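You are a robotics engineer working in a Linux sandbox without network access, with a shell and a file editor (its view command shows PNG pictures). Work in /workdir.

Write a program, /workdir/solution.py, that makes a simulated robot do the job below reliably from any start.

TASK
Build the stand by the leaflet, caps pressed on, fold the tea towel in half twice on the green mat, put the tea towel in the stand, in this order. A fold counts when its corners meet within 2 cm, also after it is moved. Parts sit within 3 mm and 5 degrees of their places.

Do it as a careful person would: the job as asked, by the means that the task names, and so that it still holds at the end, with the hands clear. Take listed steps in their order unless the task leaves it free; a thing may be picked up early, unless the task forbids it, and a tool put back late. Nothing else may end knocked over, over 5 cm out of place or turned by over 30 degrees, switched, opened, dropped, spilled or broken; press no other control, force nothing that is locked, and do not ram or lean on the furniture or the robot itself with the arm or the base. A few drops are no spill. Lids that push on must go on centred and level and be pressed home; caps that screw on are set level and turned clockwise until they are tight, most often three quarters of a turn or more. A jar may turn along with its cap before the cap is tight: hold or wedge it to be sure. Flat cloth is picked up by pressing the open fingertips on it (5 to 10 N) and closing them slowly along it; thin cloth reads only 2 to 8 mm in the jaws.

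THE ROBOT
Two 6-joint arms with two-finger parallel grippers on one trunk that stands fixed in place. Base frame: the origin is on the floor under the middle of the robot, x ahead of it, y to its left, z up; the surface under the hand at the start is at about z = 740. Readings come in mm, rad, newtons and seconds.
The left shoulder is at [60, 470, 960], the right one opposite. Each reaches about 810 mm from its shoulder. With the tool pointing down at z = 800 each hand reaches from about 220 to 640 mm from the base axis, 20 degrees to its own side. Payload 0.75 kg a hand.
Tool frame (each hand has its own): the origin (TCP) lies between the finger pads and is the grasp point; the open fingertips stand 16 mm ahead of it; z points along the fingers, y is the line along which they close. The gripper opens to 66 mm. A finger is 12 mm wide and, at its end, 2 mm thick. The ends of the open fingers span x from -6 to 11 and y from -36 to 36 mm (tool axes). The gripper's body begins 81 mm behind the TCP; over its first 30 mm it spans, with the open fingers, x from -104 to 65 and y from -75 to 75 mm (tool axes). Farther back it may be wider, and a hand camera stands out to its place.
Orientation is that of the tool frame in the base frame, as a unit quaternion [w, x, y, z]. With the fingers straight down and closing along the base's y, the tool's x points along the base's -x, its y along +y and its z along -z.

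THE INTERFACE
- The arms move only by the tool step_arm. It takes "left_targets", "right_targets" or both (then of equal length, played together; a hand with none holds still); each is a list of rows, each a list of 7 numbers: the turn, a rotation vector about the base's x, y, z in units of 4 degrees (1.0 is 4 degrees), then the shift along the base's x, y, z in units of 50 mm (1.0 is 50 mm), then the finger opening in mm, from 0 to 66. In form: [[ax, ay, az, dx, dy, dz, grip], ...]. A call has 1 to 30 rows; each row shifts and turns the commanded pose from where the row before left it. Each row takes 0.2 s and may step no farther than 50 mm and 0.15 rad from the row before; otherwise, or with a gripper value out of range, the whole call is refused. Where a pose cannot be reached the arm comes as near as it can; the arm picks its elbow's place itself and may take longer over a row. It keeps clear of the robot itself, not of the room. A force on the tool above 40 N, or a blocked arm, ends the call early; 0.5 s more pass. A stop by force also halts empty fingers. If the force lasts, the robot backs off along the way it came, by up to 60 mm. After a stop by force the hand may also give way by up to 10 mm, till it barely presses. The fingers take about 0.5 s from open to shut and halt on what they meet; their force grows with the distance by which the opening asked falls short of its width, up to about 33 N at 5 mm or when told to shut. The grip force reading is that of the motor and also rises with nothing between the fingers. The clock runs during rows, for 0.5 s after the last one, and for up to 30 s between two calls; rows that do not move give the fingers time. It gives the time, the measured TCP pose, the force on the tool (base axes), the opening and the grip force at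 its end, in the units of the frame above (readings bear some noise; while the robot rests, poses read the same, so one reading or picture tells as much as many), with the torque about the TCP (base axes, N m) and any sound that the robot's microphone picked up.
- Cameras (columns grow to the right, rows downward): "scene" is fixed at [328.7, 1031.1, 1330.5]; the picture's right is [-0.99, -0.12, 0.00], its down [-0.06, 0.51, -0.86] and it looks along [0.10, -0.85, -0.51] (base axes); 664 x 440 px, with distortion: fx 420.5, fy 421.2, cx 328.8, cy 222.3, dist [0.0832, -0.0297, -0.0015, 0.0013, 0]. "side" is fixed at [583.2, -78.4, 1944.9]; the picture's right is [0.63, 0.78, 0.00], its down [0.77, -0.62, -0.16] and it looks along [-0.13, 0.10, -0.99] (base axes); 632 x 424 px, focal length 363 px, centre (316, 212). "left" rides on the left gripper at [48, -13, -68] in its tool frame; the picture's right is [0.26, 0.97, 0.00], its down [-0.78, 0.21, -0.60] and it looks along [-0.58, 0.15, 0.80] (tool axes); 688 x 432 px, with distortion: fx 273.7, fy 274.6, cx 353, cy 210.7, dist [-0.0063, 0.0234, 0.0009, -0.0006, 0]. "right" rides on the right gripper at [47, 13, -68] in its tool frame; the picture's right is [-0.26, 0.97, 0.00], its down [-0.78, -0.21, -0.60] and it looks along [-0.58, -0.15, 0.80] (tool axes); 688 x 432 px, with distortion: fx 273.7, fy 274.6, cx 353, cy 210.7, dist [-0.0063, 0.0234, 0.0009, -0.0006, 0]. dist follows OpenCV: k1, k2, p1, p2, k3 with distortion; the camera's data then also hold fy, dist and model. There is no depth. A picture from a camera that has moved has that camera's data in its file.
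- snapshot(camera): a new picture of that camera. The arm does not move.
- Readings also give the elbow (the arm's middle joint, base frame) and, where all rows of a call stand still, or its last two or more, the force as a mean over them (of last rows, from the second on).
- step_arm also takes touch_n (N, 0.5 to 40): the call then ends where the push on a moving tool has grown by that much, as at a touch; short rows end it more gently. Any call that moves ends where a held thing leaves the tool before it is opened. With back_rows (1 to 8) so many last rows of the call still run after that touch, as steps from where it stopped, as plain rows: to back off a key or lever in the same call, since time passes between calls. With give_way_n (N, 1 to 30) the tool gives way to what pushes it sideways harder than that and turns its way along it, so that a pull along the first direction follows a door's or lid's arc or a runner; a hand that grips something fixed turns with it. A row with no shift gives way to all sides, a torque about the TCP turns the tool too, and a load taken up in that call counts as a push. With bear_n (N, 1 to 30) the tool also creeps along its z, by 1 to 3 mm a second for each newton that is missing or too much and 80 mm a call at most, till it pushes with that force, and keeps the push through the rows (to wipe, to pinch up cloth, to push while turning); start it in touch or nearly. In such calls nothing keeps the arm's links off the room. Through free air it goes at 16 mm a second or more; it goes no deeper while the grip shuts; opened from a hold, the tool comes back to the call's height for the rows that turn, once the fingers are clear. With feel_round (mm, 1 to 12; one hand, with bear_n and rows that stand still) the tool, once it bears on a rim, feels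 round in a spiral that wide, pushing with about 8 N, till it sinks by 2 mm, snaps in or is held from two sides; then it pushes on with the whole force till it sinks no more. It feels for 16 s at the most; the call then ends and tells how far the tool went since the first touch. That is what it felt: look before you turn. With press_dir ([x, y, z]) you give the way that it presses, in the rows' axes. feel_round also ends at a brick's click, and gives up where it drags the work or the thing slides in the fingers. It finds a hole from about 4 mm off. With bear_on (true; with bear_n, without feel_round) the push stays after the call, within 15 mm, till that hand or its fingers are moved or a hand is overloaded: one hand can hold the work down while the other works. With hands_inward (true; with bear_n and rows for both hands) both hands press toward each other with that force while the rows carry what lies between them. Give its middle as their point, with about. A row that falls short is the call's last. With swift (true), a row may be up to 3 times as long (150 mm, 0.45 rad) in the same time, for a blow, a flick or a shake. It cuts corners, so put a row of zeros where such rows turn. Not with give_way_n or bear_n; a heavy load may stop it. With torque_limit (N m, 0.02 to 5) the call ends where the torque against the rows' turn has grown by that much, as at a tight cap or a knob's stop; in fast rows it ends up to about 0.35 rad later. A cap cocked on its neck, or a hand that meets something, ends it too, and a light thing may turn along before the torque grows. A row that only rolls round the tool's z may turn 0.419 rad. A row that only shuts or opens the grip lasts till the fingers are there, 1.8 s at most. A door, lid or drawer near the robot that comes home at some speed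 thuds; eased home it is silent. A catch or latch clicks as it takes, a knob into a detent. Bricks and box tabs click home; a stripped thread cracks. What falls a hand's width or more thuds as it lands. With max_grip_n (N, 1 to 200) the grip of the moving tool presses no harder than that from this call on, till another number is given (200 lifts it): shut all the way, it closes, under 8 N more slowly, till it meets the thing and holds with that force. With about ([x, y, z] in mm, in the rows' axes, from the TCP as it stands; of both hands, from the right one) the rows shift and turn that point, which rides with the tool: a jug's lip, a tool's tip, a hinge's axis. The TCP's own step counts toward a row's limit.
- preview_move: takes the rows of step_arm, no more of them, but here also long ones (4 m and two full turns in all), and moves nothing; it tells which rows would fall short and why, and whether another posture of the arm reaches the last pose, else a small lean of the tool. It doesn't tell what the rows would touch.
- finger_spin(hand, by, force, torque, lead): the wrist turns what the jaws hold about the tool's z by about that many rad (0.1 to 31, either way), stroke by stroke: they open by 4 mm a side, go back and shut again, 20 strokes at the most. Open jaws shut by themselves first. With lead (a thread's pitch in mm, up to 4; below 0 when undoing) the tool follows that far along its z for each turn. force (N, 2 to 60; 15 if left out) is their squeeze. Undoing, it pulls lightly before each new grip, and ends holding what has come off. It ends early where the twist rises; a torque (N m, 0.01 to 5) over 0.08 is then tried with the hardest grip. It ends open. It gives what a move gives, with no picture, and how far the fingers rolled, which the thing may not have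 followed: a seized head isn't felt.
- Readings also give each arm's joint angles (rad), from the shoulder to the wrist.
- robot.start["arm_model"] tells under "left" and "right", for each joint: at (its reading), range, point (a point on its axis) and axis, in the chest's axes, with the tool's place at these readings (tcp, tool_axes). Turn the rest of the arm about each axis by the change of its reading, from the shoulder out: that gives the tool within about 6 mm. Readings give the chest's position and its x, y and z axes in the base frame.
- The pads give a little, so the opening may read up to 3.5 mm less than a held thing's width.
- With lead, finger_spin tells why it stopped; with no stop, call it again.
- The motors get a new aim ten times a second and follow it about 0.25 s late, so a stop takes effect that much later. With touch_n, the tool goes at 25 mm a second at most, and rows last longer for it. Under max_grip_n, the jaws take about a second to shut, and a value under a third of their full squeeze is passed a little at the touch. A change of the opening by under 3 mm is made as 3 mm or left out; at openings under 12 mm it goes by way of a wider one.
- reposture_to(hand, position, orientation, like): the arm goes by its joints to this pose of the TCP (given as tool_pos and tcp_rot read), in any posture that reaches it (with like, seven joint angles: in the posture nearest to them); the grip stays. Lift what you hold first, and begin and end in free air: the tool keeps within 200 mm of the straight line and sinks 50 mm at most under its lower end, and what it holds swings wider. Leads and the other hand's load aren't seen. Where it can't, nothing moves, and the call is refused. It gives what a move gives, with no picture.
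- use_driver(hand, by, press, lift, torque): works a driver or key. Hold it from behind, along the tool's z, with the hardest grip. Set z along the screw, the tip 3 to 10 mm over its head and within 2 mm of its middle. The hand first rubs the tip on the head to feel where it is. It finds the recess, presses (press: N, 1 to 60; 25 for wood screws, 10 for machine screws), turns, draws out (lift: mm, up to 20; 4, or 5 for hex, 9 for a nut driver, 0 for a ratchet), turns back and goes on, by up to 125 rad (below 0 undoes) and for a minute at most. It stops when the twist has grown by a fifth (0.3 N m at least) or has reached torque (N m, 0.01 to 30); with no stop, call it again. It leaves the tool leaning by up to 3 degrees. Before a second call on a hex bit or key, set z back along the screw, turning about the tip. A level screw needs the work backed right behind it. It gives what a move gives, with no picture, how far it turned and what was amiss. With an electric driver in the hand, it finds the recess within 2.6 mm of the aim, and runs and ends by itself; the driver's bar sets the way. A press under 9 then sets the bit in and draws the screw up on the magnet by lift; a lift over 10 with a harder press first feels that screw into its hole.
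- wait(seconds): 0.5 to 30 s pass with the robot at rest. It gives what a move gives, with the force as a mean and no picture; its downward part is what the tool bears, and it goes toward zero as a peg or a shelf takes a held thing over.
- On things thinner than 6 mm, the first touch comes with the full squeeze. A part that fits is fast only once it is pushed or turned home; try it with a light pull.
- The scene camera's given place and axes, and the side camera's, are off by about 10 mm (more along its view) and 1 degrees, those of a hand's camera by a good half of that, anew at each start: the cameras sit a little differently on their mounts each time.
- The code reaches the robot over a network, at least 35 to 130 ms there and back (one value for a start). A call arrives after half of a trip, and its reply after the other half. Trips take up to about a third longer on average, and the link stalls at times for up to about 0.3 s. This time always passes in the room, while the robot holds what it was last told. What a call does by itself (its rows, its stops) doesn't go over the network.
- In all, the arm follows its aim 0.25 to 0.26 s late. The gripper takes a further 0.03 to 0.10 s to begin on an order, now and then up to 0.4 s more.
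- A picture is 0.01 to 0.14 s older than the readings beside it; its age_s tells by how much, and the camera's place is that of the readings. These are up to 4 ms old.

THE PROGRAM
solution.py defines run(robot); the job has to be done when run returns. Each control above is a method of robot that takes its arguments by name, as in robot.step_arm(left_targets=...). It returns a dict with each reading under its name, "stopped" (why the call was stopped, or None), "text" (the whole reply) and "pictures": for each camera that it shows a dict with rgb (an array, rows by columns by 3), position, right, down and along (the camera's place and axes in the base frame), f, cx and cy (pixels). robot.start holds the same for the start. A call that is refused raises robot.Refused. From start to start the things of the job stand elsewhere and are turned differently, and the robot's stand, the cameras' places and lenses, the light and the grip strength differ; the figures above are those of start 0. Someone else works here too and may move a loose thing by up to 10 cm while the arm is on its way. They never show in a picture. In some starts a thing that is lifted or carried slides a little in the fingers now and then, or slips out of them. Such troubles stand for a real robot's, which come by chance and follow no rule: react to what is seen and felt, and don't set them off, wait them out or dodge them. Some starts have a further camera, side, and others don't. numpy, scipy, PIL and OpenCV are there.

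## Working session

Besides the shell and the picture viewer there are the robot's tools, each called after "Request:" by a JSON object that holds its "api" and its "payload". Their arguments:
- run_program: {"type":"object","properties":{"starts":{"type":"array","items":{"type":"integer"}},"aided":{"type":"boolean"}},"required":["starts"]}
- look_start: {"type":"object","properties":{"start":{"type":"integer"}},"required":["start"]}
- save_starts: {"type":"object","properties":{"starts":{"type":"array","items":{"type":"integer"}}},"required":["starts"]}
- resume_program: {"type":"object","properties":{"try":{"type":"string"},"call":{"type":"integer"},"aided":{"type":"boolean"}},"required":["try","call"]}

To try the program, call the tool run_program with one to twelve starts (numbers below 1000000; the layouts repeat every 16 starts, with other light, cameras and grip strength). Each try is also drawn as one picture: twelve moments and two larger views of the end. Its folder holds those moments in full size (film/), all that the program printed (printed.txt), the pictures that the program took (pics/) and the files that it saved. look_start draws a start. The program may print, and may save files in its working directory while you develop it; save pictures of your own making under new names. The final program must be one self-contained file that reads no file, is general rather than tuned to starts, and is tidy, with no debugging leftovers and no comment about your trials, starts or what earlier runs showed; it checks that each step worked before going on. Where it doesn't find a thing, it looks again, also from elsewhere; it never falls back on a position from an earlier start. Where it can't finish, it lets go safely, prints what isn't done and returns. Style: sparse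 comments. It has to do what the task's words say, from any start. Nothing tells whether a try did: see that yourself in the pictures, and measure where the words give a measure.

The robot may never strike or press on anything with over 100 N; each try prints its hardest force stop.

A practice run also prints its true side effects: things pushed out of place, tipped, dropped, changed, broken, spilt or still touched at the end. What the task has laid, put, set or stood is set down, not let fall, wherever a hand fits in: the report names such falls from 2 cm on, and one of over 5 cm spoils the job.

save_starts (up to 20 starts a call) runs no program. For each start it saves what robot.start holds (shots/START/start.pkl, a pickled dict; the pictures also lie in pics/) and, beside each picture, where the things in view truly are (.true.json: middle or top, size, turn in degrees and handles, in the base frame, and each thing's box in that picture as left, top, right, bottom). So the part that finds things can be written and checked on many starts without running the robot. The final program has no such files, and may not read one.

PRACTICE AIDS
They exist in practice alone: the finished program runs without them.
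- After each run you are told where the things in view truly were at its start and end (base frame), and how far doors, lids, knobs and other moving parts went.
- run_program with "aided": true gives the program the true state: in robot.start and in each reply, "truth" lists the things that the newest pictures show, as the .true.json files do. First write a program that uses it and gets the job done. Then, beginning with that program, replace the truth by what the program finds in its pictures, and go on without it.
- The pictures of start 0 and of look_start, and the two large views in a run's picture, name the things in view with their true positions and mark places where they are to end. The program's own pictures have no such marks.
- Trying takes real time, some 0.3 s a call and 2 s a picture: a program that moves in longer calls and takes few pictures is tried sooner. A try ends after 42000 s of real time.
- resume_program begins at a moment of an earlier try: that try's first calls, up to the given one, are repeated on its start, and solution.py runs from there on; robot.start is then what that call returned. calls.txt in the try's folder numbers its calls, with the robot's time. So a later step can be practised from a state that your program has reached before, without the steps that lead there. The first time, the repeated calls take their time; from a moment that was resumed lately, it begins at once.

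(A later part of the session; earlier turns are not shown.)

```bash
cd /workdir && sed -n 260,325p src/e_find.py; grep -n "def \|^class " src/c_shot.py; sed -n '/^class Shot/,/^def calibration_poses/p' src/c_shot.py | head -110; cat dev/lib.py; cat dev/e64.py
```

```text
    core = cv2.morphologyEx(filled, cv2.MORPH_OPEN, cv2.getStructuringElement(cv2.MORPH_ELLIPSE, (size, size)))
    return filled & cv2.dilate(core, np.ones((int(scale) * 2 + 1,) * 2))


def find_caps(shots, low, high, level=TRAY + 8):
    """Rough places of the red blobs of a cap's size."""
    chart, caps = Chart(low, high, 1.0), []
    for shot in shots:
        colours = lookup(shot.colours, chart.pixels(shot, level), cv2.INTER_NEAREST)
        _, _, stats, middles = cv2.connectedComponentsWithStats(solid_red(colours == RED, 1.0))
        for area, spot in zip(stats[1:, cv2.CC_STAT_AREA], chart.place(middles[1:])):
            if area < 1400:
                caps.append((norm(spot - shot.camera[:2, 3]), at_height(spot, level)))
    kept = []
    for _, spot in sorted(caps, key=lambda cap: cap[0]):
        if all(norm(spot - other) > 22 for other in kept):
            kept.append(spot)
    return kept


def red_near(shot, centre, reach):
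    red, green, _ = shot.tinted()
    return (red > 1.55 * green + 4) & (shot.clear * shot.cover([discs((-reach, reach), (reach, reach))], frame(centre)) > 0)


def match(solids, pose, shots, blobs, steps):
    """Moves pose along x, y, z and about z until its outlines best cover the blobs; returns it and the overlap."""
    def overlap(pose):
        masks = [shot.cover(solids, pose) & shot.clear for shot in shots]
        both = sum(cv2.countNonZero(mask & blob) for mask, blob in zip(masks, blobs))
        return both / max(sum(map(cv2.countNonZero, masks + blobs)) - both, 1)

    blobs, best = [blob.astype(np.uint8) for blob in blobs], -1.0
    moves = [move for move in np.r_[np.diag(steps), -np.diag(steps)] if move.any()]
    for share in (1, 0.5, 0.25, 0.1, 0.05):
        for _ in range(12):
            options = [frame(pose[:3, 3] + share * move[:3], rz(rad(share * move[3])) @ pose[:3, :3]) for move in moves]
            score, option = max(((overlap(option), option) for option in [pose] + options), key=lambda pair: pair[0])
            if score <= best:
                break
            best, pose = score, option
    return pose, best


def hole_seen(shots, face):
    """Above zero if a cap's face, whose z points out of it, shows a dark middle, and below zero if it shows none."""
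    slant, shot = max(((unit(apply(inverse(face), shot.camera[:3, 3]))[2], shot) for shot in shots), key=lambda pair: pair[0])
    middle, rest = (lookup(shot.smooth[..., 0], shot.project(apply(face, discs((0, radius))))) for radius in (2, 7.5))
    return np.clip(0.85 - np.percentile(middle, 25) / (np.median(rest) + 1), -0.15, 0.15) * (slant > 0.3)


def cap_pose(shots, spot):
    """The pose of the cap at spot, upright, on its side or on its head, and how well it fits."""
    def merit(option):
        pose, overlap = option
        foot, head = (hole_seen(shots, pose @ frame(axes=rx(turn)) @ frame(CAP_HEIGHT / 2 * UP)) for turn in (np.pi, 0))
        return overlap + 0.15 * (foot - head) + 0.015 * (pose[2, 2] > 0.9)

    blobs = [solid_red(red_near(shot, spot, 26), shot.lens[0, 0] / norm(spot - shot.camera[:3, 3])) for shot in shots]
    upright = match(CAP, frame(spot), shots, blobs, [3, 3, 3, 0])
    options = [match(CAP, frame(upright[0][:3, 3], axes), shots, blobs, [1, 1, 1, turn])
               for axes, turn in [(rx(np.pi), 0)] + [(rz(rad(turn)) @ ry(rad(86)), 15) for turn in range(0, 360, 60)]]
    say('   cap', np.array([option[1] for option in [upright] + options]), np.array([merit(option) for option in [upright] + options]))  #dev
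    return max(upright, *options, key=merit)


12:class Shot:
15:    def __init__(self, picture, arm):
25:    def locate(self):
29:    def beside_fingers(self):
37:    def cover(self, solids, pose):
47:    def without(self, solids, pose):
54:    def tinted(self):
60:    def colours(self):
72:    def colour_at(self, points):
75:    def project(self, points):
88:    def rays(self, pixels):
92:    def on_plane(self, pixels, z):
97:def lookup(image, pixels, smooth=cv2.INTER_LINEAR):
104:class Chart:
107:    def __init__(self, low, high, cell):
111:    def pixels(self, shot, z):
114:    def colours(self, shots, z):
124:    def place(self, cells):
127:    def cells(self, points):
137:def calibration_poses(arm, centre):
156:def shared_points(shots, centre):
183:def balance(arm, shots, centre):
195:def calibrate(arms, shots, centre):
202:    def misfit(x):
class Shot:
    """A picture of a hand camera, with the camera's calibrated pose."""

    def __init__(self, picture, arm):
        self.arm, self.opening = arm, arm.opening
        self.rgb = np.ascontiguousarray(picture['rgb'])
        self.lens = np.array([[picture['f'], 0, picture['cx']], [0, picture.get('fy', picture['f']), picture['cy']], [0, 0, 1]])
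        self.dist = np.array(picture.get('dist', np.zeros(5)), float)
        self.read = arm.ik(camera_pose(picture) @ inverse(arm.mount))
        self.locate()
        self.smooth = cv2.GaussianBlur(self.rgb.astype(np.float32), (0, 0), 0.6)
        self.clear = self.beside_fingers()

    def locate(self):
        self.camera = self.arm.true_camera(self.read)
        self.tool = self.arm.fk(self.read + self.arm.offsets(self.read))

    def beside_fingers(self):
        mask = np.ones(self.rgb.shape[:2], np.uint8)
        for hull, side in itertools.product(FINGER, (-1, 1)):
            local = apply(inverse(self.camera) @ self.tool, (hull + [0, self.opening / 2, 0]) * [1, side, 1])
            pixels = local[:, :2] / np.maximum(local[:, 2:], 2) * np.diag(self.lens)[:2] + self.lens[:2, 2]
            cv2.fillConvexPoly(mask, cv2.convexHull(pixels.round().astype(np.int32)), 0)
        return cv2.erode(mask, np.ones((5, 5)), borderValue=0)

    def cover(self, solids, pose):
        """The pixels that convex solids, each given by points on it, cover at pose."""
        mask = np.zeros_like(self.clear)
        for points in solids:
            points = apply(pose, points)
            ahead = points[(points - self.camera[:3, 3]) @ self.camera[:3, 2] > 10]
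            if len(ahead):
                cv2.fillConvexPoly(mask, cv2.convexHull((8 * self.project(ahead)).round().astype(np.int32)), 1, shift=3)
        return mask

    def without(self, solids, pose):
        """The same picture with the pixels of those solids left out."""
        other = copy.copy(self)
        other.clear = self.clear & (1 - cv2.dilate(self.cover(solids, pose), np.ones((15, 15))))
        other.__dict__.pop('colours', None)
        return other

    def tinted(self):
        """Red, green and blue without the colour cast; red that is burnt out is guessed from the other two."""
        red, green, blue = np.moveaxis(self.smooth * self.arm.tint + 1, -1, 0)
        return np.where(self.smooth[..., 0] > 243, np.maximum(red, green * np.sqrt(green / blue)), red), green, blue

    def colours(self):
        """The colour class of each pixel."""
        red, green, blue = self.tinted()
        bright = green > 0.5 * np.percentile(green[self.clear > 0], 95)
        warm, glare = np.log(red / blue), self.smooth[..., :2].min(2) > 235
        tests = {RED: (red > 1.7 * green) & (red > 45),
                 TEAL: (red < 0.68 * green) & (blue > 0.87 * green) & (green > 30),
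                 GREEN: (red < 0.72 * green) & (green > 30),
                 WOOD: (warm > 0.24) & (red > green) & (red > 60),
                 PALE: bright & (red > 0.92 * green) | glare}
        return np.select(list(tests.values()), list(tests), DARK).astype(np.uint8) * self.clear

    def colour_at(self, points):
        return lookup(self.colours, self.project(points), cv2.INTER_NEAREST)

    def project(self, points):
        """Pixels of points in the base frame; far outside the picture for points beside or behind it."""
        local = (np.asarray(points, float) - self.camera[:3, 3]) @ self.camera[:3, :3]
        depth = np.maximum(local[..., 2], 1e-3)
        x, y = np.clip(local[..., 0] / depth, -3, 3), np.clip(local[..., 1] / depth, -3, 3)
        k1, k2, p1, p2, k3 = self.dist
        r2 = np.minimum(x * x + y * y, 3.0)
        radial = 1 + r2 * (k1 + r2 * (k2 + r2 * k3))
        u = x * radial + 2 * p1 * x * y + p2 * (r2 + 2 * x * x)
        v = y * radial + p1 * (r2 + 2 * y * y) + 2 * p2 * x * y
        pixels = np.stack([u * self.lens[0, 0] + self.lens[0, 2], v * self.lens[1, 1] + self.lens[1, 2]], -1)
        return np.where(local[..., 2:] > 1, pixels, -1e4)

    def rays(self, pixels):
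        flat = cv2.undistortPoints(np.asarray(pixels, float).reshape(-1, 1, 2), self.lens, self.dist)[:, 0]
        return np.c_[flat, np.ones(len(flat))] @ self.camera[:3, :3].T

    def on_plane(self, pixels, z):
        rays = self.rays(pixels)
        return self.camera[:3, 3] + rays * ((z - self.camera[2, 3]) / np.minimum(rays[:, 2:], -1e-3))


def lookup(image, pixels, smooth=cv2.INTER_LINEAR):
    """Values of an image at pixels of any shape; zero outside it."""
    grid = np.asarray(pixels, np.float32)
    flat = grid if grid.ndim == 3 else grid.reshape(-1, 1, 2)
    return cv2.remap(image, flat, None, smooth).reshape(grid.shape[:-1] + image.shape[2:])


class Chart:
    """A level grid of points, for seeing pictures as from straight above."""

    def __init__(self, low, high, cell):
        self.low, self.cell = np.array(low[:2], float), cell
        self.x, self.y = np.meshgrid(np.arange(low[0], high[0], cell), np.arange(low[1], high[1], cell))

    def pixels(self, shot, z):
        return shot.project(np.stack([self.x, self.y, np.full_like(self.x, z)], -1))

    def colours(self, shots, z):
        """Colour classes at height z, each from the picture that sees the spot best."""
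        classes, best = np.zeros(self.x.shape, np.uint8), np.full(self.x.shape, np.inf)
        for shot in shots:
            x, y, height = shot.camera[:3, 3] - z * UP
            seen = lookup(shot.colours, self.pixels(shot, z), cv2.INTER_NEAREST)
            cost = np.where(seen > 0, ((self.x - x) ** 2 + (self.y - y) ** 2 + height ** 2) / height, np.inf)
            classes, best = np.where(cost < best, seen, classes), np.minimum(cost, best)
import sys,glob,types,pickle,numpy as np,cv2
sol=types.ModuleType('sol'); sys.modules['sol']=sol
exec(compile(''.join(open(f).read() for f in sorted(glob.glob('/workdir/src/*.py'))),'/workdir/dev/_all.py','exec'),sol.__dict__)
open('/workdir/dev/_all.py','w').write(''.join(open(f).read() for f in sorted(glob.glob('/workdir/src/*.py'))))
from sol import *
np.set_printoptions(precision=2,suppress=True,linewidth=200)
def start(s): return pickle.load(open(f'/workdir/shots/{s%16}/start.pkl','rb'))
def rundir(r): return glob.glob(f'/workdir/runs/{r}')[0] if '/' not in r else r
def records(r,kind=None):
    out=[]
    with open(rundir(r)+'/log.pkl','rb') as f:
        while True:
            try: e=pickle.load(f)
            except Exception: break
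            if kind is None or e[0]==kind:
                un=lambda x: x if x.ndim==3 else cv2.imdecode(x,1)[...,::-1].copy()
                if e[0]=='shot': e[4]['rgb']=un(e[4]['rgb'])
                if e[0]=='peek': e=e[:3]+(un(e[3]),)
                out.append(e)
    return out
_S0=None
_T={}
def tints(r):
    if r not in _T:
        S=shots(r,'cal',False); _T[r]={}
        for h in ('left','right'):
            Q=[s for s in S if s.arm.name==h]
            if Q:
                for s in Q: s.arm=Q[0].arm
                balance(Q[0].arm,Q,np.array([430,0,741.])); _T[r][h]=Q[0].arm.tint
    return _T[r]
PAL=np.array([[0,0,0],[70,70,70],[255,0,0],[0,200,220],[0,130,0],[220,160,60],[255,255,255]],np.uint8)
def shots(r,tag=None,tint=True):
    global _S0
    _S0=_S0 or start(0); out=[]
    E=records(r,'shot'); last={e[3]:e[5] for e in E}
    for _,n,t,h,pic,err,mount,op,truth in E:
        if not err.any(): err=last[h]
        if tag is not None and not t.startswith(tag): continue
        a=Arm(h,_S0); a.errors=err; a.mount=mount; a.opening=op
        a.tint=[e for e in E if e[3]==h][-1][4]['tint'] if 'tint' in pic else tints(r).get(h,a.tint) if tint else a.tint
        s=Shot(pic,a); s.tag=t; s.n=n; s.truth=truth; out.append(s)
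    return out
def grid(ims,fn='/workdir/view/a.png',cols=2,scale=1,labels=None):
    ims=[np.ascontiguousarray(i if i.ndim==3 else np.dstack([i]*3)) for i in ims]
    if scale!=1: ims=[cv2.resize(i,None,fx=scale,fy=scale,interpolation=cv2.INTER_AREA if scale<1 else cv2.INTER_CUBIC) for i in ims]
    H=max(i.shape[0] for i in ims);W=max(i.shape[1] for i in ims)
    out=np.zeros((H*((len(ims)+cols-1)//cols),W*min(cols,len(ims)),3),np.uint8)
    for k,i in enumerate(ims):
        y,x=k//cols*H,k%cols*W; out[y:y+i.shape[0],x:x+i.shape[1]]=i
        if labels: cv2.putText(out,str(labels[k]),(x+3,y+14),0,0.5,(255,255,0),1)
    cv2.imwrite(fn,out[:,:,::-1])
def dots(im,uv,c=(0,255,0),r=1):
    for u in np.reshape(uv,(-1,2)):
        if np.abs(u).max()<3000: cv2.circle(im,(int(round(u[0]*16)),int(round(u[1]*16))),int(r*16),c,-1,cv2.LINE_AA,4)
def truth_things(s):
    import json
    seen={}
    for f in glob.glob(f'/workdir/shots/{s%16}/pics/*.true.json'):
        for t in json.load(open(f))['things']: seen[(t['name'],tuple(t.get('centre',t.get('top'))))]=t
    return list(seen.values())
def overlay(s,things):
    im=s.rgb.copy()
    for t in things:
        if 'centre' not in t or 'yaw' not in t: continue
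        T=frame(t['centre'],rz(rad(t['yaw'])))
        if 'slat' in t['name'] and 'board' not in t['name']:
            L=t['size'][0]/2; dots(im,s.project(apply(T,[[a*L,b*9,5.5] for a in(-1,1) for b in (-1,1)]+[[L-10,0,5.5],[10-L,0,5.5]])),(255,0,255))
        if t['name']=='stand':
            dots(im,s.project(apply(T,[[a*113,b*143,-27.5] for a in(-1,1) for b in (-1,1)]+[[a*100,b*130,z] for a in(-1,1) for b in (-1,1) for z in (-27.5,39.5)])),(0,0,255))
        if t['name']=='dowel cap': dots(im,s.project(apply(T,[[0,0,9.5]])),(0,255,0))
    return im
def peeks(r,cam='scene',box=None): 
    E=[e for e in records(r,'peek') if e[2]==cam]
    return [e[3] if box is None else e[3][box[1]:box[3],box[0]:box[2]] for e in E],[e[1] for e in E]
def draw_fit(im,shape,pose,s):
    c,m,p=edge_profiles(shape,pose,s,4)
    if not len(c): return im
    o,w=edge_offsets(c,0.8); good=(np.abs(o)<1)&(w>0.4); k=im.shape[1]/s.rgb.shape[1]
    uv=(s.project(apply(pose,p))+0.5)*k-0.5
    dots(im,uv[good],(0,255,0),0.8); dots(im,uv[~good],(255,0,255),0.8); return im
def xyy(p): return np.r_[p[:3,3],deg(bearing(p[:3,0]))]
def ortho(s,c,half,cell=0.33,z=741.,gain=True):
    """top view: x up, y left"""
    hx,hy=(half,half) if np.isscalar(half) else half
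    x,y=np.meshgrid(np.arange(c[0]+hx,c[0]-hx,-cell),np.arange(c[1]+hy,c[1]-hy,-cell),indexing='ij')
    return lookup(s.rgb,s.project(np.stack([x,y,0*x+z],-1)),cv2.INTER_CUBIC)
def towel_of(s):
    for t in s.truth or []:
        if t['name']=='tea towel': return np.array(t['own_corners'])
def raw_records(r):
    with open(rundir(r)+'/log.pkl','rb') as f:
        while True:
            try: yield pickle.load(f)
            except Exception: return
def shot_of(e):
    global _S0
    _S0=_S0 or start(0)
    _,n,t,h,pic,err,mount,op,truth=e
    pic=dict(pic); pic['rgb']=pic['rgb'] if pic['rgb'].ndim==3 else cv2.imdecode(pic['rgb'],1)[...,::-1].copy()
    a=Arm(h,_S0); a.errors=err; a.mount=mount; a.opening=op; a.tint=pic['tint']
    s=Shot(pic,a); s.tag=t; s.n=n; s.truth=truth; return s
def topple(self, way):
    arm = self.right
    pose = self.measure(arm, BOARD, self.board)
    held = self.take(arm, BOARD, pose)
    self.put(arm, held, frame(pose[:3, 3] + 6 * UP, spin(self.stand[:3, 0] * rad(35 * way)) @ pose[:3, :3]), TABLE + 30, wider=40)
    self.rest(arm)
def run(robot):
    try:
        job = Job(robot)
        steps = job.steps()
        way = {}.get(start_number())
        if way:
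            def again():
                job.troubled = True
                steps[11][1]()
            job.work(steps[:11] + [('topple', lambda: topple(job, way)), (steps[11][0], again)])
            job.work(steps[12:] + [('final', lambda: (peek(job, 'final'), None)[1])])
        else:
            job.work(steps + [('final', lambda: (peek(job, 'final'), None)[1])])
        say('END', job.calls, job.clock)
    except Exception:
        say(traceback.format_exc())
```

```bash
cd /workdir/dev && cat devtools.py | head -60; cat > t150.py <<'E'
from lib import *
import pickle
out={}
for r,ns in (('160_start326',(749,751,755,763)),('160_start332',(369,371,815,817,819)+tuple(range(372,402))+tuple(range(785,812)))):
    E=[e for e in raw_records(r) if e[0]=='shot' and e[1] in ns or e[0]=='stand']
    out[r]=E
pickle.dump(out,open('/tmp/f150.pkl','wb'))
S=[shot_of(e) for e in out['160_start326'] if e[0]=='shot']+[shot_of(e) for e in out['160_start332'] if e[0]=='shot' and e[1] in (369,371,815,819)]
grid([s.rgb for s in S],labels=[s.n for s in S],cols=2,scale=0.8)
print([t for t in S[0].truth if 'price' in t['name']])
print([t for t in S[4].truth if 'short' in t['name']])
E
python3 t150.py
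```

```text
def watch(rig, arm, target, heading, distance, tilt):
    rig.travel(arm, view_pose(arm, target, heading, distance, 10, tilt), opening=66)
    rig.watcher = arm.name

def peek(rig, tag, cams=('scene',)):
    cams = ([rig.watcher] if getattr(rig, 'watcher', None) else []) + list(cams)
    for c in cams:
        r = rig.robot.snapshot(camera=c); rig.calls += 1
        keep('peek', tag, c, packed(r['pictures'][c]['rgb']))
    rig.truth = r.get('truth')
    for t in rig.truth or []:
        if t['name'] == 'tea towel':
            c = np.array(t['own_corners'])
            f = lambda v: str(np.round(v).astype(int).tolist()).replace(' ', '')
            say('PEEK', rig.calls, tag, f(c), 'gaps', f(c[3] - c[0]), f(c[2] - c[1]), *(['second', f(c[0] - c[1]), f(c[3] - c[2]), 'worst', round(max(norm(a - b) for a in c for b in c))] if norm(c[0] - c[1]) < 100 else []))
            return np.array(t['own_corners'])

def run_number():
    import os
    return int(os.path.basename(os.getcwd()).split('_')[0])

def start_number():
    import os
    return int(os.path.basename(os.getcwd()).split('start')[1].split('_')[0])

def checkpoint(job, tag):
    state = {k: v for k, v in vars(job).items() if k not in ('robot', 'reply', 'left', 'right', 'arms', 'built', 'slats', 'truth')}
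    state.update(built=len(job.built), left=vars(job.left), right=vars(job.right))
    pickle.dump(state, open(f'state_{job.calls}.pkl', 'wb')); say('CHECKPOINT', tag, job.calls, 't', job.clock)

def restored(cls, robot, run, call):
    class R:
        start = pickle.load(open(f'/workdir/shots/{start_number() % 16}/start.pkl', 'rb'))
    job = cls(R); job.robot = robot
    state = pickle.load(open(f'/workdir/runs/{run:03d}_start{start_number()}/state_{call}.pkl', 'rb'))
    for arm in job.arms: vars(arm).update(state.pop(arm.name))
    vars(job).update(state); job.built = LEAFLET[:job.built]
    return job
[{'name': 'price board', 'centre': [371.0, -370.0, 808.0], 'size': [220.0, 18.0, 53.0], 'yaw': -162.0, 'tilt': 16, 'foot_top_z': [752.0, 863.0]}]
[{'name': 'short slat', 'centre': [531.0, -309.0, 764.0], 'size': [220.0, 18.0, 11.0], 'yaw': -77.0, 'tilt': 9, 'foot_top_z': [741.0, 788.0]}, {'name': 'short slat', 'centre': [555.0, 412.0, 754.0], 'size': [220.0, 18.0, 11.0], 'yaw': -82.0, 'tilt': 0, 'foot_top_z': [749.0, 760.0]}, {'name': 'short slat', 'centre': [597.0, 418.0, 754.0], 'size': [220.0, 18.0, 11.0], 'yaw': -82.0, 'tilt': 0, 'foot_top_z': [749.0, 760.0]}, {'name': 'short slat', 'centre': [680.0, 393.0, 751.0], 'size': [220.0, 18.0, 11.0], 'yaw': -69.0, 'tilt': 10, 'foot_top_z': [740.0, 762.0]}]
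```

View /workdir/view/a.png

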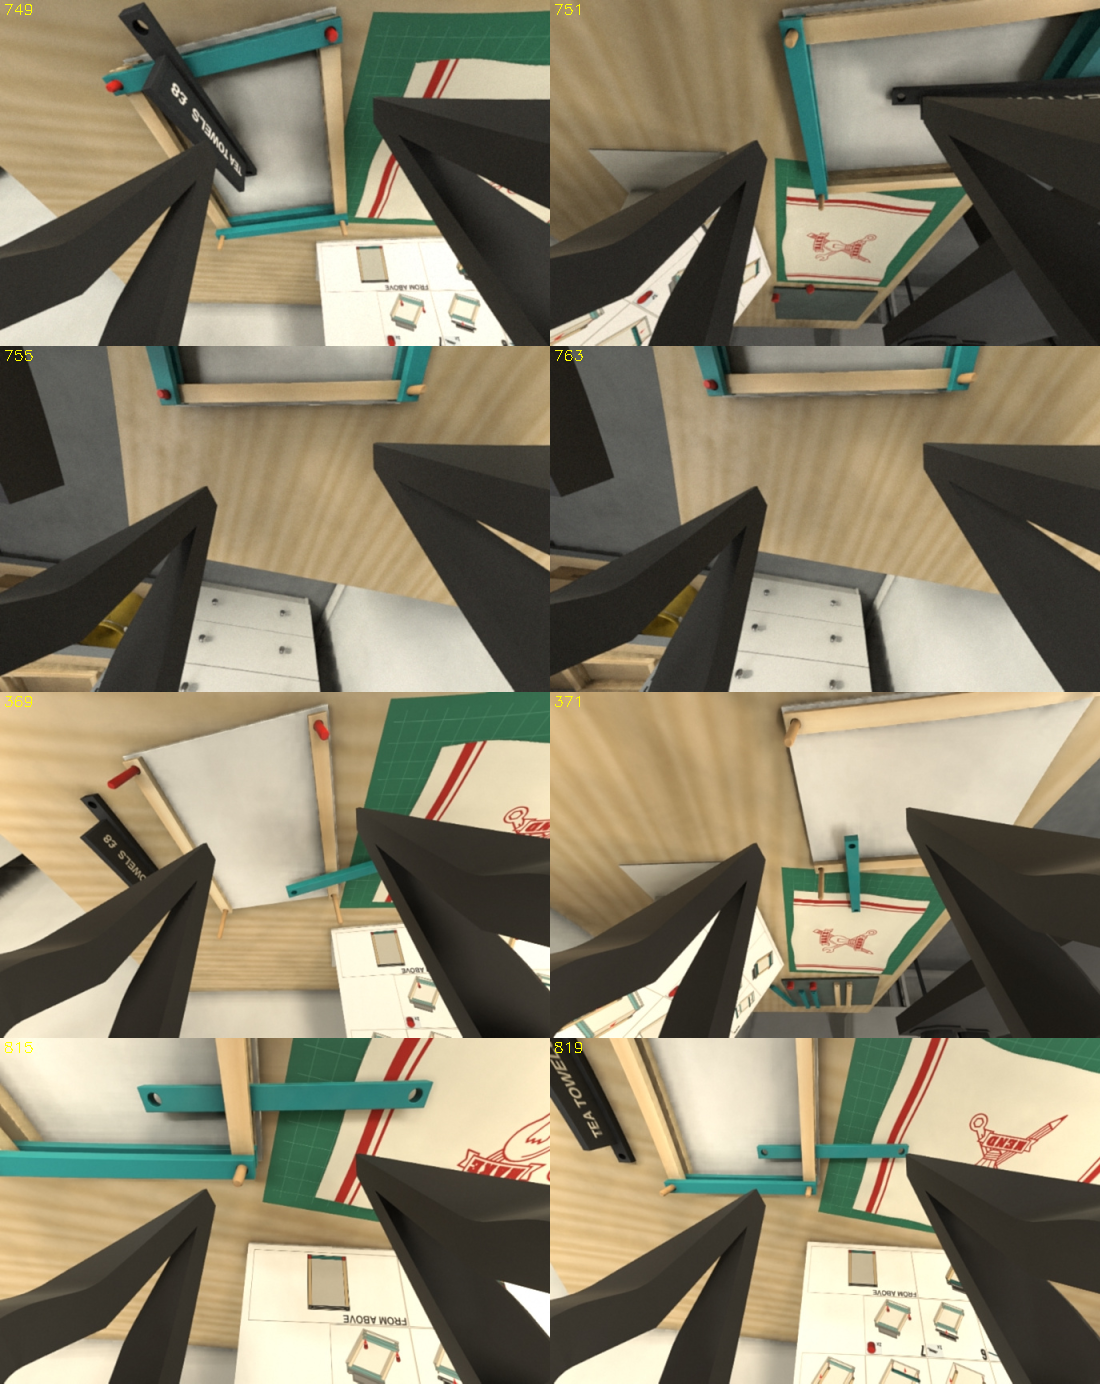

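```bash
cd /workdir && python3 - <<'E'
exec(open('dev/ed.py').read())
sub('src/e_find.py',
('''        scale = bar.span / norm(second - first)
        middle = eye + scale * ((first + second) / 2 - eye) - SLAT_HEIGHT * UP
        if -8 < middle[2] - TABLE < 35 and share_of(bar.colour, first + line * unit(second - first), [shot]) > 0.6:
            yield frame(middle, rz(bearing(second - first)))
''','''        if share_of(bar.colour, first + line / bar.span * (second - first), [shot]) > 0.6:
            yield from poses_through(bar, eye, first, second)
'''),
('''def slat_guesses(shot, bar, holes):''','''def poses_through(bar, eye, first, second):
    """The poses in which eye sees the bar's holes in line with two points: level, or leaning with one end down."""
    for rise in range(-60, 61, 15):
        rays = np.array([first, second]) - eye
        rays[1] *= 1 + rise / rays[1, 2]
        holes = eye + rays * bar.span / norm(rays[1] - rays[0])
        if -8 < holes[:, 2].min() - SLAT_HEIGHT - TABLE < (22 if rise else 62):
            along = unit(holes[1] - holes[0])
            yield frame(holes.mean(0), rz(bearing(along)) @ ry(-np.arcsin(along[2]))) @ frame(-SLAT_HEIGHT * UP)


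def slat_guesses(shot, bar, holes):'''),
('"""The slats that lie flat in a region','"""The slats that lie on a face in a region'))
E
cd dev; cat > t151.py <<'E'
from lib import *
import pickle,time
E=pickle.load(open('/tmp/f150.pkl','rb'))['160_start332']
stand=[e for e in E if e[0]=='stand' and e[1]<=372][-1][2]
def show(F): print(*['%s(%d,%d,%d p%d)%.2f' % (bar.name[0], *pose[:3, 3], deg(np.arcsin(pose[2,0])), merit) for bar, pose, merit in F])
for lo,hi,nb in ((372,402,2),(785,812,7)):
    S=[shot_of(e) for e in E if e[0]=='shot' and lo<=e[1]<hi and e[2]=='survey']
    fitted = [apply(spot, points) for bar, spot in LEAFLET[:nb] for points in bar.shape.corners]
    S=[s.without(fitted,stand) for s in S]
    t=time.time(); show(find_slats(S,*BOTH_SIDES)); print(len(S),time.time()-t)
for n in (815,817,819):
    S=[shot_of(e) for e in E if e[0]=='shot' and 815<=e[1]<=n]
    t=time.time(); show(find_slats(S,(300,-540),(740,-100))); print(len(S),time.time()-t)
E
python3 t151.py
```

```text
l(478,355,750 p0)0.98 l(435,349,750 p0)0.96 s(558,405,750 p0)0.95 s(600,410,750 p0)0.94 s(682,383,747 p3)0.76 s(522,-317,756 p-9)0.74
13 15.747756481170654
s(522,-316,761 p0)0.70
13 5.46744441986084
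s(520,-311,764 p-7)0.63
1 0.7468836307525635
s(522,-316,762 p0)0.68
2 1.955251932144165
s(522,-316,762 p0)0.72
3 3.281951665878296
```

```bash
cd /workdir && python3 - <<'E'
import glob,re
for f in sorted(glob.glob('runs/1[456]*_start*/log.txt')):
    if int(f[5:8])<144: continue
    for l in open(f,errors='ignore'):
        if l.startswith('SLATS'):
            s=[m[0] for m in re.finditer(r'[ls]\((-?\d+),(-?\d+),(\d+)\)([\d.]+)',l) if int(m[2])<130]
            if s: print(f[5:17],*s)
E
```

```text
144_start258 l(323,-20,738)0.90
144_start264 l(384,-256,740)0.92
144_start265 l(315,54,739)0.94
144_start267 l(388,-28,738)0.30
144_start269 s(396,-14,734)0.43
147_start270 l(273,0,740)0.94
147_start275 l(273,11,740)0.95 l(249,-133,750)0.42
147_start277 l(306,-56,746)0.82 l(417,-688,742)0.42
147_start281 s(315,-48,738)0.91
148_start282 s(276,-7,742)0.93
148_start289 l(345,-663,743)0.38
148_start289 l(597,-176,755)0.43
148_start289 l(597,-147,755)0.42
148_start289 l(342,-663,744)0.38
148_start289 l(597,-178,755)0.43
149_start297 l(321,-93,738)0.92
149_start299 s(278,8,740)0.93
149_start300 l(324,-78,739)0.93
149_start303 l(322,7,740)0.96
149_start303 s(322,7,740)0.93
149_start304 l(506,-224,739)0.56
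149_start304 l(324,3,739)0.90 l(506,-224,739)0.56
149_start305 l(598,-164,754)0.31
156_start313 l(319,-3,738)0.67
156_start313 l(320,-3,738)0.68
156_start313 l(320,-2,738)0.68
156_start313 l(319,-3,738)0.68
156_start313 l(319,-3,738)0.69
156_start313 l(319,-3,739)0.69
156_start313 l(319,-3,738)0.63
156_start314 l(375,-613,748)0.40
156_start319 l(321,13,739)0.93
156_start319 l(321,11,740)0.91
156_start319 l(320,10,740)0.92
156_start319 l(320,10,740)0.96
156_start319 l(319,10,740)0.95
156_start319 l(319,12,740)0.96
156_start319 l(319,12,740)0.95
156_start320 l(322,8,744)0.85
156_start320 l(320,7,739)0.92 l(491,-221,739)0.42
156_start320 l(319,4,740)0.88 l(519,-225,739)0.43
156_start320 l(317,3,738)0.94
156_start320 l(314,3,738)0.93
156_start320 l(309,1,743)0.82 l(521,-226,739)0.45
156_start320 l(307,0,738)0.88 l(488,-221,739)0.41
156_start335 l(322,8,741)0.94
156_start335 l(321,8,740)0.96
156_start335 l(320,8,740)0.95
156_start335 l(320,7,741)0.94
156_start335 l(321,5,741)0.96
156_start335 l(319,3,740)0.96
156_start335 l(316,4,740)0.95
156_start336 l(323,10,741)0.91
156_start336 l(320,11,744)0.89
156_start336 l(324,-34,743)0.90 l(521,-227,739)0.55
156_start336 l(320,1,743)0.93
156_start336 l(315,1,743)0.92 l(520,-226,739)0.46
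156_start336 l(311,-2,743)0.93 l(549,-230,739)0.41
156_start336 l(307,-1,743)0.89 l(521,-226,739)0.56
158_start337 l(344,-46,731)0.46 l(597,-176,755)0.44
158_start337 s(271,-23,739)0.93 l(332,-649,751)0.44 l(598,-113,755)0.42
158_start341 l(353,-52,740)0.79
158_start344 l(401,-307,749)0.81
158_start347 s(370,-19,747)0.58
158_start347 s(340,-8,740)0.89
159_start315 s(343,-40,740)0.82
159_start316 s(322,-88,738)0.92
159_start321 l(599,-166,754)0.47
159_start330 l(340,-46,741)0.77 l(616,24,730)0.45
160_start327 l(352,-53,746)0.51
160_start332 s(526,-315,742)0.36
160_start332 s(522,-316,761)0.70
160_start334 l(265,-70,739)0.99
160_start346 s(274,-93,740)0.90
160_start346 l(266,-14,740)0.98
160_start353 l(597,-161,756)0.32
160_start353 l(596,-144,756)0.30
```

```bash
cd /workdir && grep -n "FALLEN\|match(" src/*.py | cut -c1-150 && python3 - <<'E'
exec(open('dev/ed.py').read())
between('src/e_find.py','def find_board(shot, bar, near):','def squared(held):','''def black_in(shot):
    grey = shot.smooth.max(2)
    dark = (grey < 0.42 * np.percentile(grey[shot.clear > 0], 90)) & (shot.colours == DARK)
    return cv2.morphologyEx(dark.astype(np.uint8), cv2.MORPH_CLOSE, np.ones((9, 9))) * shot.clear


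def find_board(shot, near):
    """The standing price board within reach of a pose, and its merit."""
    merits, chart = (2.0 * black_in(shot) - 1) * shot.clear, Chart(near[:2, 3] - 250, near[:2, 3] + 250, 2.0)
    level = raised(best_rectangle(chart, lookup(merits, chart.pixels(shot, near[2, 3] + 15)), 108, 14, 14, 1.0)[0], near[2, 3])
    guesses = [search(BOARD.shape, level @ frame([0, across, 0]), [shot], np.array([6, 1.5, 0, 0, 0, 1.5]), 1500)
               for across in range(-15, 16, 3)]
    options = [fit(BOARD.shape, guess, [shot], np.array([2, 2, 2, 0.1, 0.3, 1])) for guess in guesses]
    pose, support = max(options, key=lambda option: (merits * shot.cover(BOARD.shape.corners, option[0])).sum())
    covered = merits[shot.cover(BOARD.shape.corners, pose) > 0]
    return pose if pose[:3, 0] @ near[:3, 0] > 0 else pose @ HALF_TURN, support * (covered.sum() > 0.6 * len(covered))


def black_strip(shots, low, high):
    """The middle and direction of the black patch, of about the price board's length, that stands out best in a region."""
    chart, strips = Chart(low, high, 2.0), []
    for shot in shots:
        black, seen = (lookup(mask, chart.pixels(shot, BASE + 20), cv2.INTER_NEAREST) for mask in (black_in(shot), shot.clear))
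        black = cv2.morphologyEx(black, cv2.MORPH_OPEN, np.ones((5, 5)))
        for outline in cv2.findContours(cv2.dilate(black, np.ones((7, 7))), cv2.RETR_EXTERNAL, cv2.CHAIN_APPROX_NONE)[0]:
            middle, sides, turn = cv2.minAreaRect(outline)
            if 160 < max(sides) * chart.cell < 340:
                pose = frame(at_height(chart.place(middle), BASE + 20), rz(rad(turn + 90 * np.argmax(sides))))
                strips.append((np.pad(seen[1:-1, 1:-1], 1).T[tuple(outline[:, 0].T)].mean(), pose))
    if not strips:
        raise Trouble('the price board was not found')
    return max(strips, key=lambda strip: strip[0])[1]


def board_pose(shots, strip):
    """The pose of the price board's middle, however it lies along strip, and how well it fits."""
    solids, blobs = np.array(BOARD.shape.corners) - SIGN_TOP / 2 * UP, []
    for shot in shots:
        _, patches = cv2.connectedComponents(cv2.morphologyEx(black_in(shot), cv2.MORPH_OPEN, np.ones((7, 7))))
        patches *= shot.cover([list(itertools.product((-150, 150), (-50, 50), (-35, 70)))], strip)
        blobs.append(patches == 1 + np.bincount(patches.ravel(), minlength=2)[1:].argmax())
    rough, _ = match(solids, strip, shots, blobs, [12, 12, 12, 0, 6, 6])
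    options = [match(solids, nudge(rough, [0, 0, 0, roll, 0, 0]), shots, blobs, [6, 6, 6, 15, 3, 3]) for roll in (0, 90, -90)]
    say('   board', np.array([option[1] for option in options]))  #dev
    return max(options, key=lambda option: option[1])


''')
sub('src/e_find.py',
('''FALLEN = Bar('fallen price board', DARK, 220.0, [[[-80, 5.5, 2], [80, SIGN_TOP - 5.5, 9]]], tipped=True)
''',''),
('"""Moves pose along x, y, z and about z until its outlines best cover the blobs; returns it and the overlap."""','"""Nudges pose by ever smaller steps until its outlines best cover the blobs; returns it and the overlap."""'),
('[frame(pose[:3, 3] + share * move[:3], rz(rad(share * move[3])) @ pose[:3, :3]) for move in moves]','[nudge(pose, share * move) for move in moves]'),
('blobs, [3, 3, 3, 0])','blobs, [3, 3, 3, 0, 0, 0])'),('blobs, [1, 1, 1, turn])','blobs, [1, 1, 1, turn, 0, 0])'))
sub('src/g_build.py',('12)], [2, 2, 0, 0])','12)], [2, 2, 0, 0, 0, 0])'),('15)], [1, 1, 0, 0])','15)], [1, 1, 0, 0, 0, 0])'))
E
cd dev; cat > t152.py <<'E'
from lib import *
import pickle,time
E=pickle.load(open('/tmp/f150.pkl','rb'))
S=[shot_of(e) for e in E['160_start326'] if e[0]=='shot']
strip=black_strip(S,(180,-780),(820,130)); print(xyy(strip))
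t=time.time(); p,o=board_pose(S[:2],strip); print(xyy(p),p[2,:3],o,time.time()-t)
S2=[shot_of(e) for e in E['160_start332'] if e[0]=='shot' and 785<e[1]<812 and e[3]=='right']
strip=black_strip(S2,(180,-780),(820,130)); print(xyy(strip))
t=time.time(); p2,o=board_pose(S2[-2:],strip); print(xyy(p2),p2[2,:3],o,time.time()-t)
print([t for t in S2[-1].truth if 'price' in t['name']])
ims=[]
for s,q in [(S[0],p),(S[1],p),(S2[-1],p2),(S2[-2],p2)]:
    im=s.rgb.copy(); im[black_in(s)>0,2]=160
    c=cv2.findContours(s.cover(np.array(BOARD.shape.corners) - SIGN_TOP / 2 * UP,q),0,1)[0]; cv2.drawContours(im,c,-1,(255,255,0),1); ims.append(im)
grid(ims,scale=0.8)
E
python3 t152.py
```

```text
src/e_find.py:30:FALLEN = Bar('fallen price board', DARK, 220.0, [[[-80, 5.5, 2], [80, SIGN_TOP - 5.5, 9]]], tipped=True)
src/e_find.py:196:    chart, half = Chart(near[:2, 3] - 250, near[:2, 3] + 250, 2.0), (80, 27) if bar is FALLEN else (108, 14)
src/e_find.py:198:    guesses = ([pose @ frame([0, -21, 0]) for pose in (level, level @ HALF_TURN)] if bar is FALLEN
src/e_find.py:204:    if bar is FALLEN:
src/e_find.py:294:def match(solids, pose, shots, blobs, steps):
src/e_find.py:328:    upright = match(CAP, frame(spot), shots, blobs, [3, 3, 3, 0])
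src/e_find.py:329:    options = [match(CAP, frame(upright[0][:3, 3], axes), shots, blobs, [1, 1, 1, turn])
src/g_build.py:17:FLAT_VIEWS, FALLEN_VIEWS = ((190, 9, 9), (250, 9, 20), (330, 22, 15)), ((260, 24, 5), (330, 24, 15))
src/g_build.py:146:            for view in FALLEN_VIEWS if bar is FALLEN else TIPPED_VIEWS if bar.tipped else FLAT_VIEWS:
src/g_build.py:148:                if bar in (BOARD, FALLEN):
src/g_build.py:222:            pose = self.measure(right, FALLEN, self.board)
src/g_build.py:228:            pose = self.measure(right, FALLEN, shifted(pose, (gap - 40) * self.stand[:3, 1]))
src/g_build.py:510:            stub, overlap = match(STUB, frame(top), [shot], [red_near(shot, top - 5 * UP, 12)], [2, 2, 0, 0])
src/g_build.py:514:        seen, covers = match(CAP, cap, [shot], [red_near(shot, cap[:3, 3], 15)], [1, 1, 0, 0])
[ 373.51 -394.06  772.     13.82]
   board [0.7  0.61 0.54]
[ 367.53 -377.46  797.86   21.1 ] [-0.22  0.13  0.97] 0.69735435595938 0.32712864875793457
[ 517.05 -643.32  772.      9.46]
   board [0.95 0.93 0.83]
[ 499.52 -647.45  770.82   10.72] [ 0.03 -0.13  0.99] 0.9480441922962078 0.29502129554748535
[{'name': 'price board', 'centre': [516.0, -643.0, 766.0], 'size': [220.0, 18.0, 53.0], 'yaw': -170.0, 'tilt': 0, 'foot_top_z': [740.0, 793.0]}]
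```

View /workdir/view/a.png

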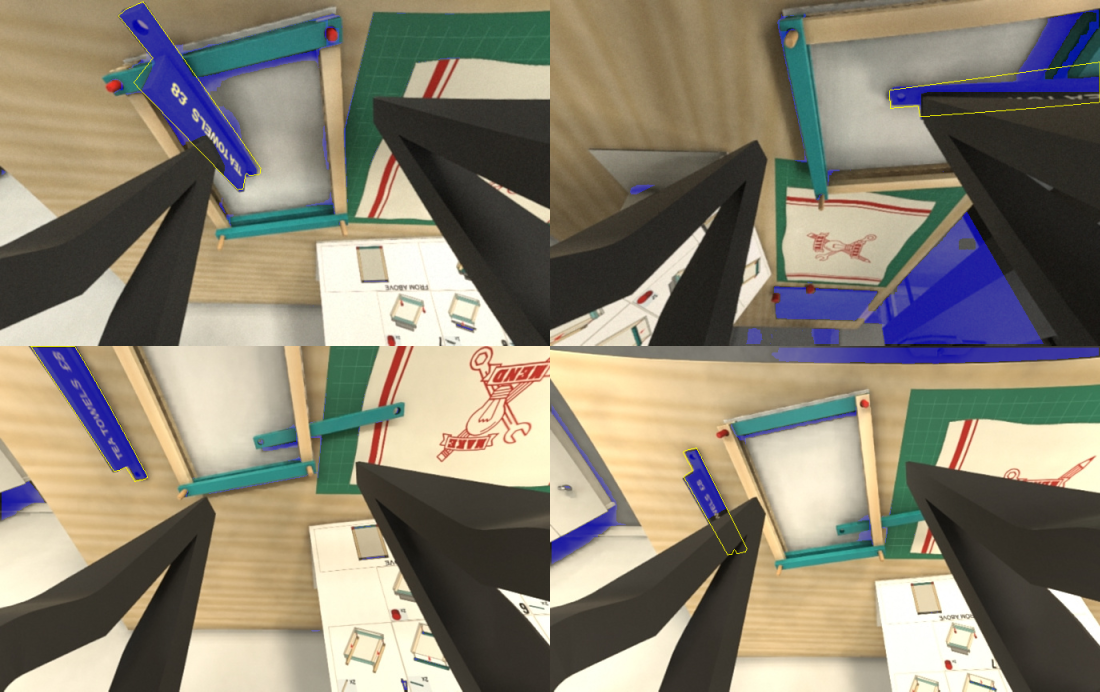

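```bash
cd /workdir/dev && cat > t153.py <<'E'
from lib import *
import glob
# brightness of the board against the picture's 90th percentile
out=[]
for d in sorted(glob.glob('/workdir/runs/160_start*')+glob.glob('/workdir/runs/159_start*')):
    k=0
    for e in raw_records(d):
        if e[0]=='shot' and e[2] in ('survey',) and e[3]=='right':
            s=shot_of(e); t=[t for t in s.truth if t['name']=='price board']
            if not t: continue
            t=t[0]; p=frame(np.array(t['centre'])-26.5*UP,rz(rad(t['yaw'])))
            m=cv2.erode(s.cover(BOARD.shape.corners,p),np.ones((5,5)))&s.clear
            g=s.smooth.max(2); ref=np.percentile(g[s.clear>0],90)
            if m.sum()>100: out.append((d[-3:],ref,*np.percentile(g[m>0],[20,50,70])/ref)); break
for o in out: print(o[0],np.array(o[1:]))
E
python3 t153.py; grep -n "^import\|^from" ../src/a_geom.py
```

```text
310 [183.3    0.24   0.27   0.46]
311 [254.74   0.24   0.28   0.37]
312 [202.1    0.2    0.24   0.31]
315 [222.12   0.23   0.28   0.46]
316 [212.74   0.19   0.25   0.59]
321 [252.34   0.26   0.29   0.48]
322 [254.16   0.22   0.25   0.35]
325 [192.23   0.17   0.2    0.23]
329 [233.72   0.19   0.22   0.48]
330 [225.97   0.2    0.23   0.25]
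333 [244.48   0.22   0.28   0.55]
351 [210.67   0.17   0.19   0.21]
323 [233.03   0.24   0.28   0.32]
324 [198.34   0.21   0.24   0.27]
326 [218.77   0.24   0.27   0.4 ]
327 [233.28   0.23   0.26   0.32]
328 [247.1    0.2    0.22   0.27]
331 [195.71   0.24   0.27   0.53]
332 [251.28   0.23   0.32   0.66]
334 [210.92   0.19   0.21   0.25]
346 [211.61   0.19   0.22   0.25]
349 [202.97   0.21   0.3    0.59]
353 [181.32   0.24   0.29   0.47]
368 [216.28   0.18   0.21   0.24]
5:import contextlib
6:import copy
7:import functools
8:import itertools
9:import re
11:import cv2
12:import numpy as np
13:from scipy.optimize import least_squares
14:from scipy.spatial.transform import Rotation
16:import pickle, time, traceback  #dev
```

```bash
cd /workdir && python3 - <<'E'
exec(open('dev/ed.py').read())
between('src/e_find.py','def black_in(shot):','def find_board(','''def black_in(shot, limit=255):
    grey = shot.smooth.max(2)
    dark = (grey < min(limit, 0.42 * np.percentile(grey[shot.clear > 0], 90))) & (shot.colours == DARK)
    return cv2.morphologyEx(dark.astype(np.uint8), cv2.MORPH_CLOSE, np.ones((9, 9))) * shot.clear


''')
between('src/e_find.py','def board_pose(shots, strip):','def squared(held):','''def black_patch(shot, strip):
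    """The largest black patch along strip, without the shadows, which are lighter or thin."""
    near = shot.cover([list(itertools.product((-150, 150), (-50, 50), (-35, 70)))], strip)
    limit = 1.25 * np.median(np.append(shot.smooth.max(2)[near * black_in(shot) > 0], 0))
    _, patches = cv2.connectedComponents(cv2.morphologyEx(near * black_in(shot, limit), cv2.MORPH_OPEN, np.ones((7, 7))))
    return patches == 1 + np.bincount(patches.ravel(), minlength=2)[1:].argmax()


def board_pose(shots, strip):
    """The pose of the price board's middle, however it lies along strip, and how well it fits."""
    blobs, options = [black_patch(shot, strip) for shot in shots], []
    rough, _ = match(LOOSE_BOARD.corners, strip, shots, blobs, [12, 12, 12, 0, 6, 6])
    for roll in (0, 90, -90):
        pose = nudge(rough, [0, 0, 0, roll, 0, 0])
        for _ in range(2):
            pose, overlap = match(LOOSE_BOARD.corners, pose, shots, blobs, [16, 6, 6, 20, 4, 4])
        options.append((pose, overlap))
    say('   board', np.array([option[1] for option in options]))  #dev
    pose, overlap = max(options, key=lambda option: option[1])
    spread = np.array([3, 3, 3, 6, 1.5, 1.5])
    return fit(LOOSE_BOARD, search(LOOSE_BOARD, pose, shots, spread), shots, spread)[0], overlap


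''')
sub('src/e_find.py',('''[80, 3.8, SIGN_TOP]]])
''','''[80, 3.8, SIGN_TOP]]])
LOOSE_BOARD = Shape(BOARD.shape.blocks - SIGN_TOP / 2 * UP)
'''))
E
cd dev; python3 t152.py
```

```text
[ 373.51 -394.06  772.     13.82]
   board [0.71 0.6  0.54]
[ 367.94 -380.46  804.72   19.69] [-0.22  0.09  0.97] 0.7138908793121097 0.513390064239502
[ 517.05 -643.32  772.      9.46]
   board [0.91 0.88 0.86]
[ 504.99 -653.06  751.87    9.79] [ 0.01 -0.09  1.  ] 0.9080662205001762 0.4177381992340088
[{'name': 'price board', 'centre': [516.0, -643.0, 766.0], 'size': [220.0, 18.0, 53.0], 'yaw': -170.0, 'tilt': 0, 'foot_top_z': [740.0, 793.0]}]
```

```bash
cd /workdir && python3 - <<'E'
exec(open('dev/ed.py').read())
between('src/e_find.py','def black_patch(shot, strip):','def squared(held):','''def black_outline(shot, strip):
    """Rays to the outline of the largest black patch along strip, without the shadows, which are lighter or thin."""
    near = shot.cover([list(itertools.product((-150, 150), (-50, 50), (-35, 70)))], strip)
    limit = 1.3 * np.median(np.append(shot.smooth.max(2)[near * black_in(shot) > 0], 0))
    black = cv2.morphologyEx(near * black_in(shot, limit), cv2.MORPH_OPEN, np.ones((7, 7)))
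    outline = max(cv2.findContours(black, cv2.RETR_EXTERNAL, cv2.CHAIN_APPROX_NONE)[0], key=cv2.contourArea)[::3, 0]
    return shot.rays(outline)[cv2.erode(near * shot.clear, np.ones((7, 7))).T[tuple(outline.T)] > 0]


def passing(blocks, eye, rays):
    """By how much each ray from eye passes the blocks; below zero if it goes through one."""
    normals = np.cross(rays[:, None], np.eye(3))
    normals /= norm(normals, axis=2, keepdims=True)
    return np.min([(np.abs(normals @ (eye - (low + high) / 2)) - np.abs(normals) @ (high - low) / 2).max(1)
                   for low, high in blocks], axis=0)


def board_pose(shots, strip):
    """The pose of the price board, however it lies along strip, and the share of the outlines that it fits."""
    outlines, options = [black_outline(shot, strip) for shot in shots], []

    def pose_of(change):
        return nudge(strip, change) @ frame(-SIGN_TOP / 2 * UP)

    def misses(change):
        back = inverse(pose_of(change))
        return np.concatenate([passing(BOARD.shape.blocks, apply(back, shot.camera[:3, 3]), rays @ back[:3, :3].T)
                               for shot, rays in zip(shots, outlines)]) + 0.8

    for roll in range(-100, 101, 50):
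        rough = least_squares(misses, [0, 0, 0, roll, 0, 0], loss='soft_l1', f_scale=2)
        options.append(least_squares(misses, rough.x, loss='cauchy'))
    say('   board', np.array([option.cost for option in options]), np.array([option.x[3] for option in options]))  #dev
    best = min(options, key=lambda option: option.cost)
    return pose_of(best.x), np.mean(np.abs(best.fun) < 1.5)


''')
sub('src/e_find.py',('''LOOSE_BOARD = Shape(BOARD.shape.blocks - SIGN_TOP / 2 * UP)
''',''),
('"""Nudges pose by ever smaller steps until its outlines best cover the blobs; returns it and the overlap."""','"""Moves pose along x, y, z and about z until its outlines best cover the blobs; returns it and the overlap."""'),
('[nudge(pose, share * move) for move in moves]','[frame(pose[:3, 3] + share * move[:3], rz(rad(share * move[3])) @ pose[:3, :3]) for move in moves]'),
('blobs, [3, 3, 3, 0, 0, 0])','blobs, [3, 3, 3, 0])'),('blobs, [1, 1, 1, turn, 0, 0])','blobs, [1, 1, 1, turn])'))
sub('src/g_build.py',('12)], [2, 2, 0, 0, 0, 0])','12)], [2, 2, 0, 0])'),('15)], [1, 1, 0, 0, 0, 0])','15)], [1, 1, 0, 0])'))
E
cd dev; sed -i 's/np.array(BOARD.shape.corners) - SIGN_TOP \/ 2 \* UP/BOARD.shape.corners/; s/print(xyy(p),/print(xyy(p@frame(26.5*UP)),/; s/print(xyy(p2),/print(xyy(p2@frame(26.5*UP)),/' t152.py; python3 t152.py
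```

```text
[ 373.51 -394.06  772.     13.82]
   board [551.22 580.24 452.67 455.43 434.28] [-144.55  -65.03   13.77   38.53  104.92]
[ 367.39 -396.58  775.85   18.04] [-0.26  0.93 -0.27] 0.4482758620689655 0.8003396987915039
[ 517.05 -643.32  772.      9.46]
   board [136.74  62.07  27.03 107.33  59.47] [-92.39 -61.1   -9.41  31.06 117.14]
[ 504.73 -655.97  755.77    6.47] [-0.07 -0.16  0.98] 0.9171974522292994 1.6710889339447021
[{'name': 'price board', 'centre': [516.0, -643.0, 766.0], 'size': [220.0, 18.0, 53.0], 'yaw': -170.0, 'tilt': 0, 'foot_top_z': [740.0, 793.0]}]
```

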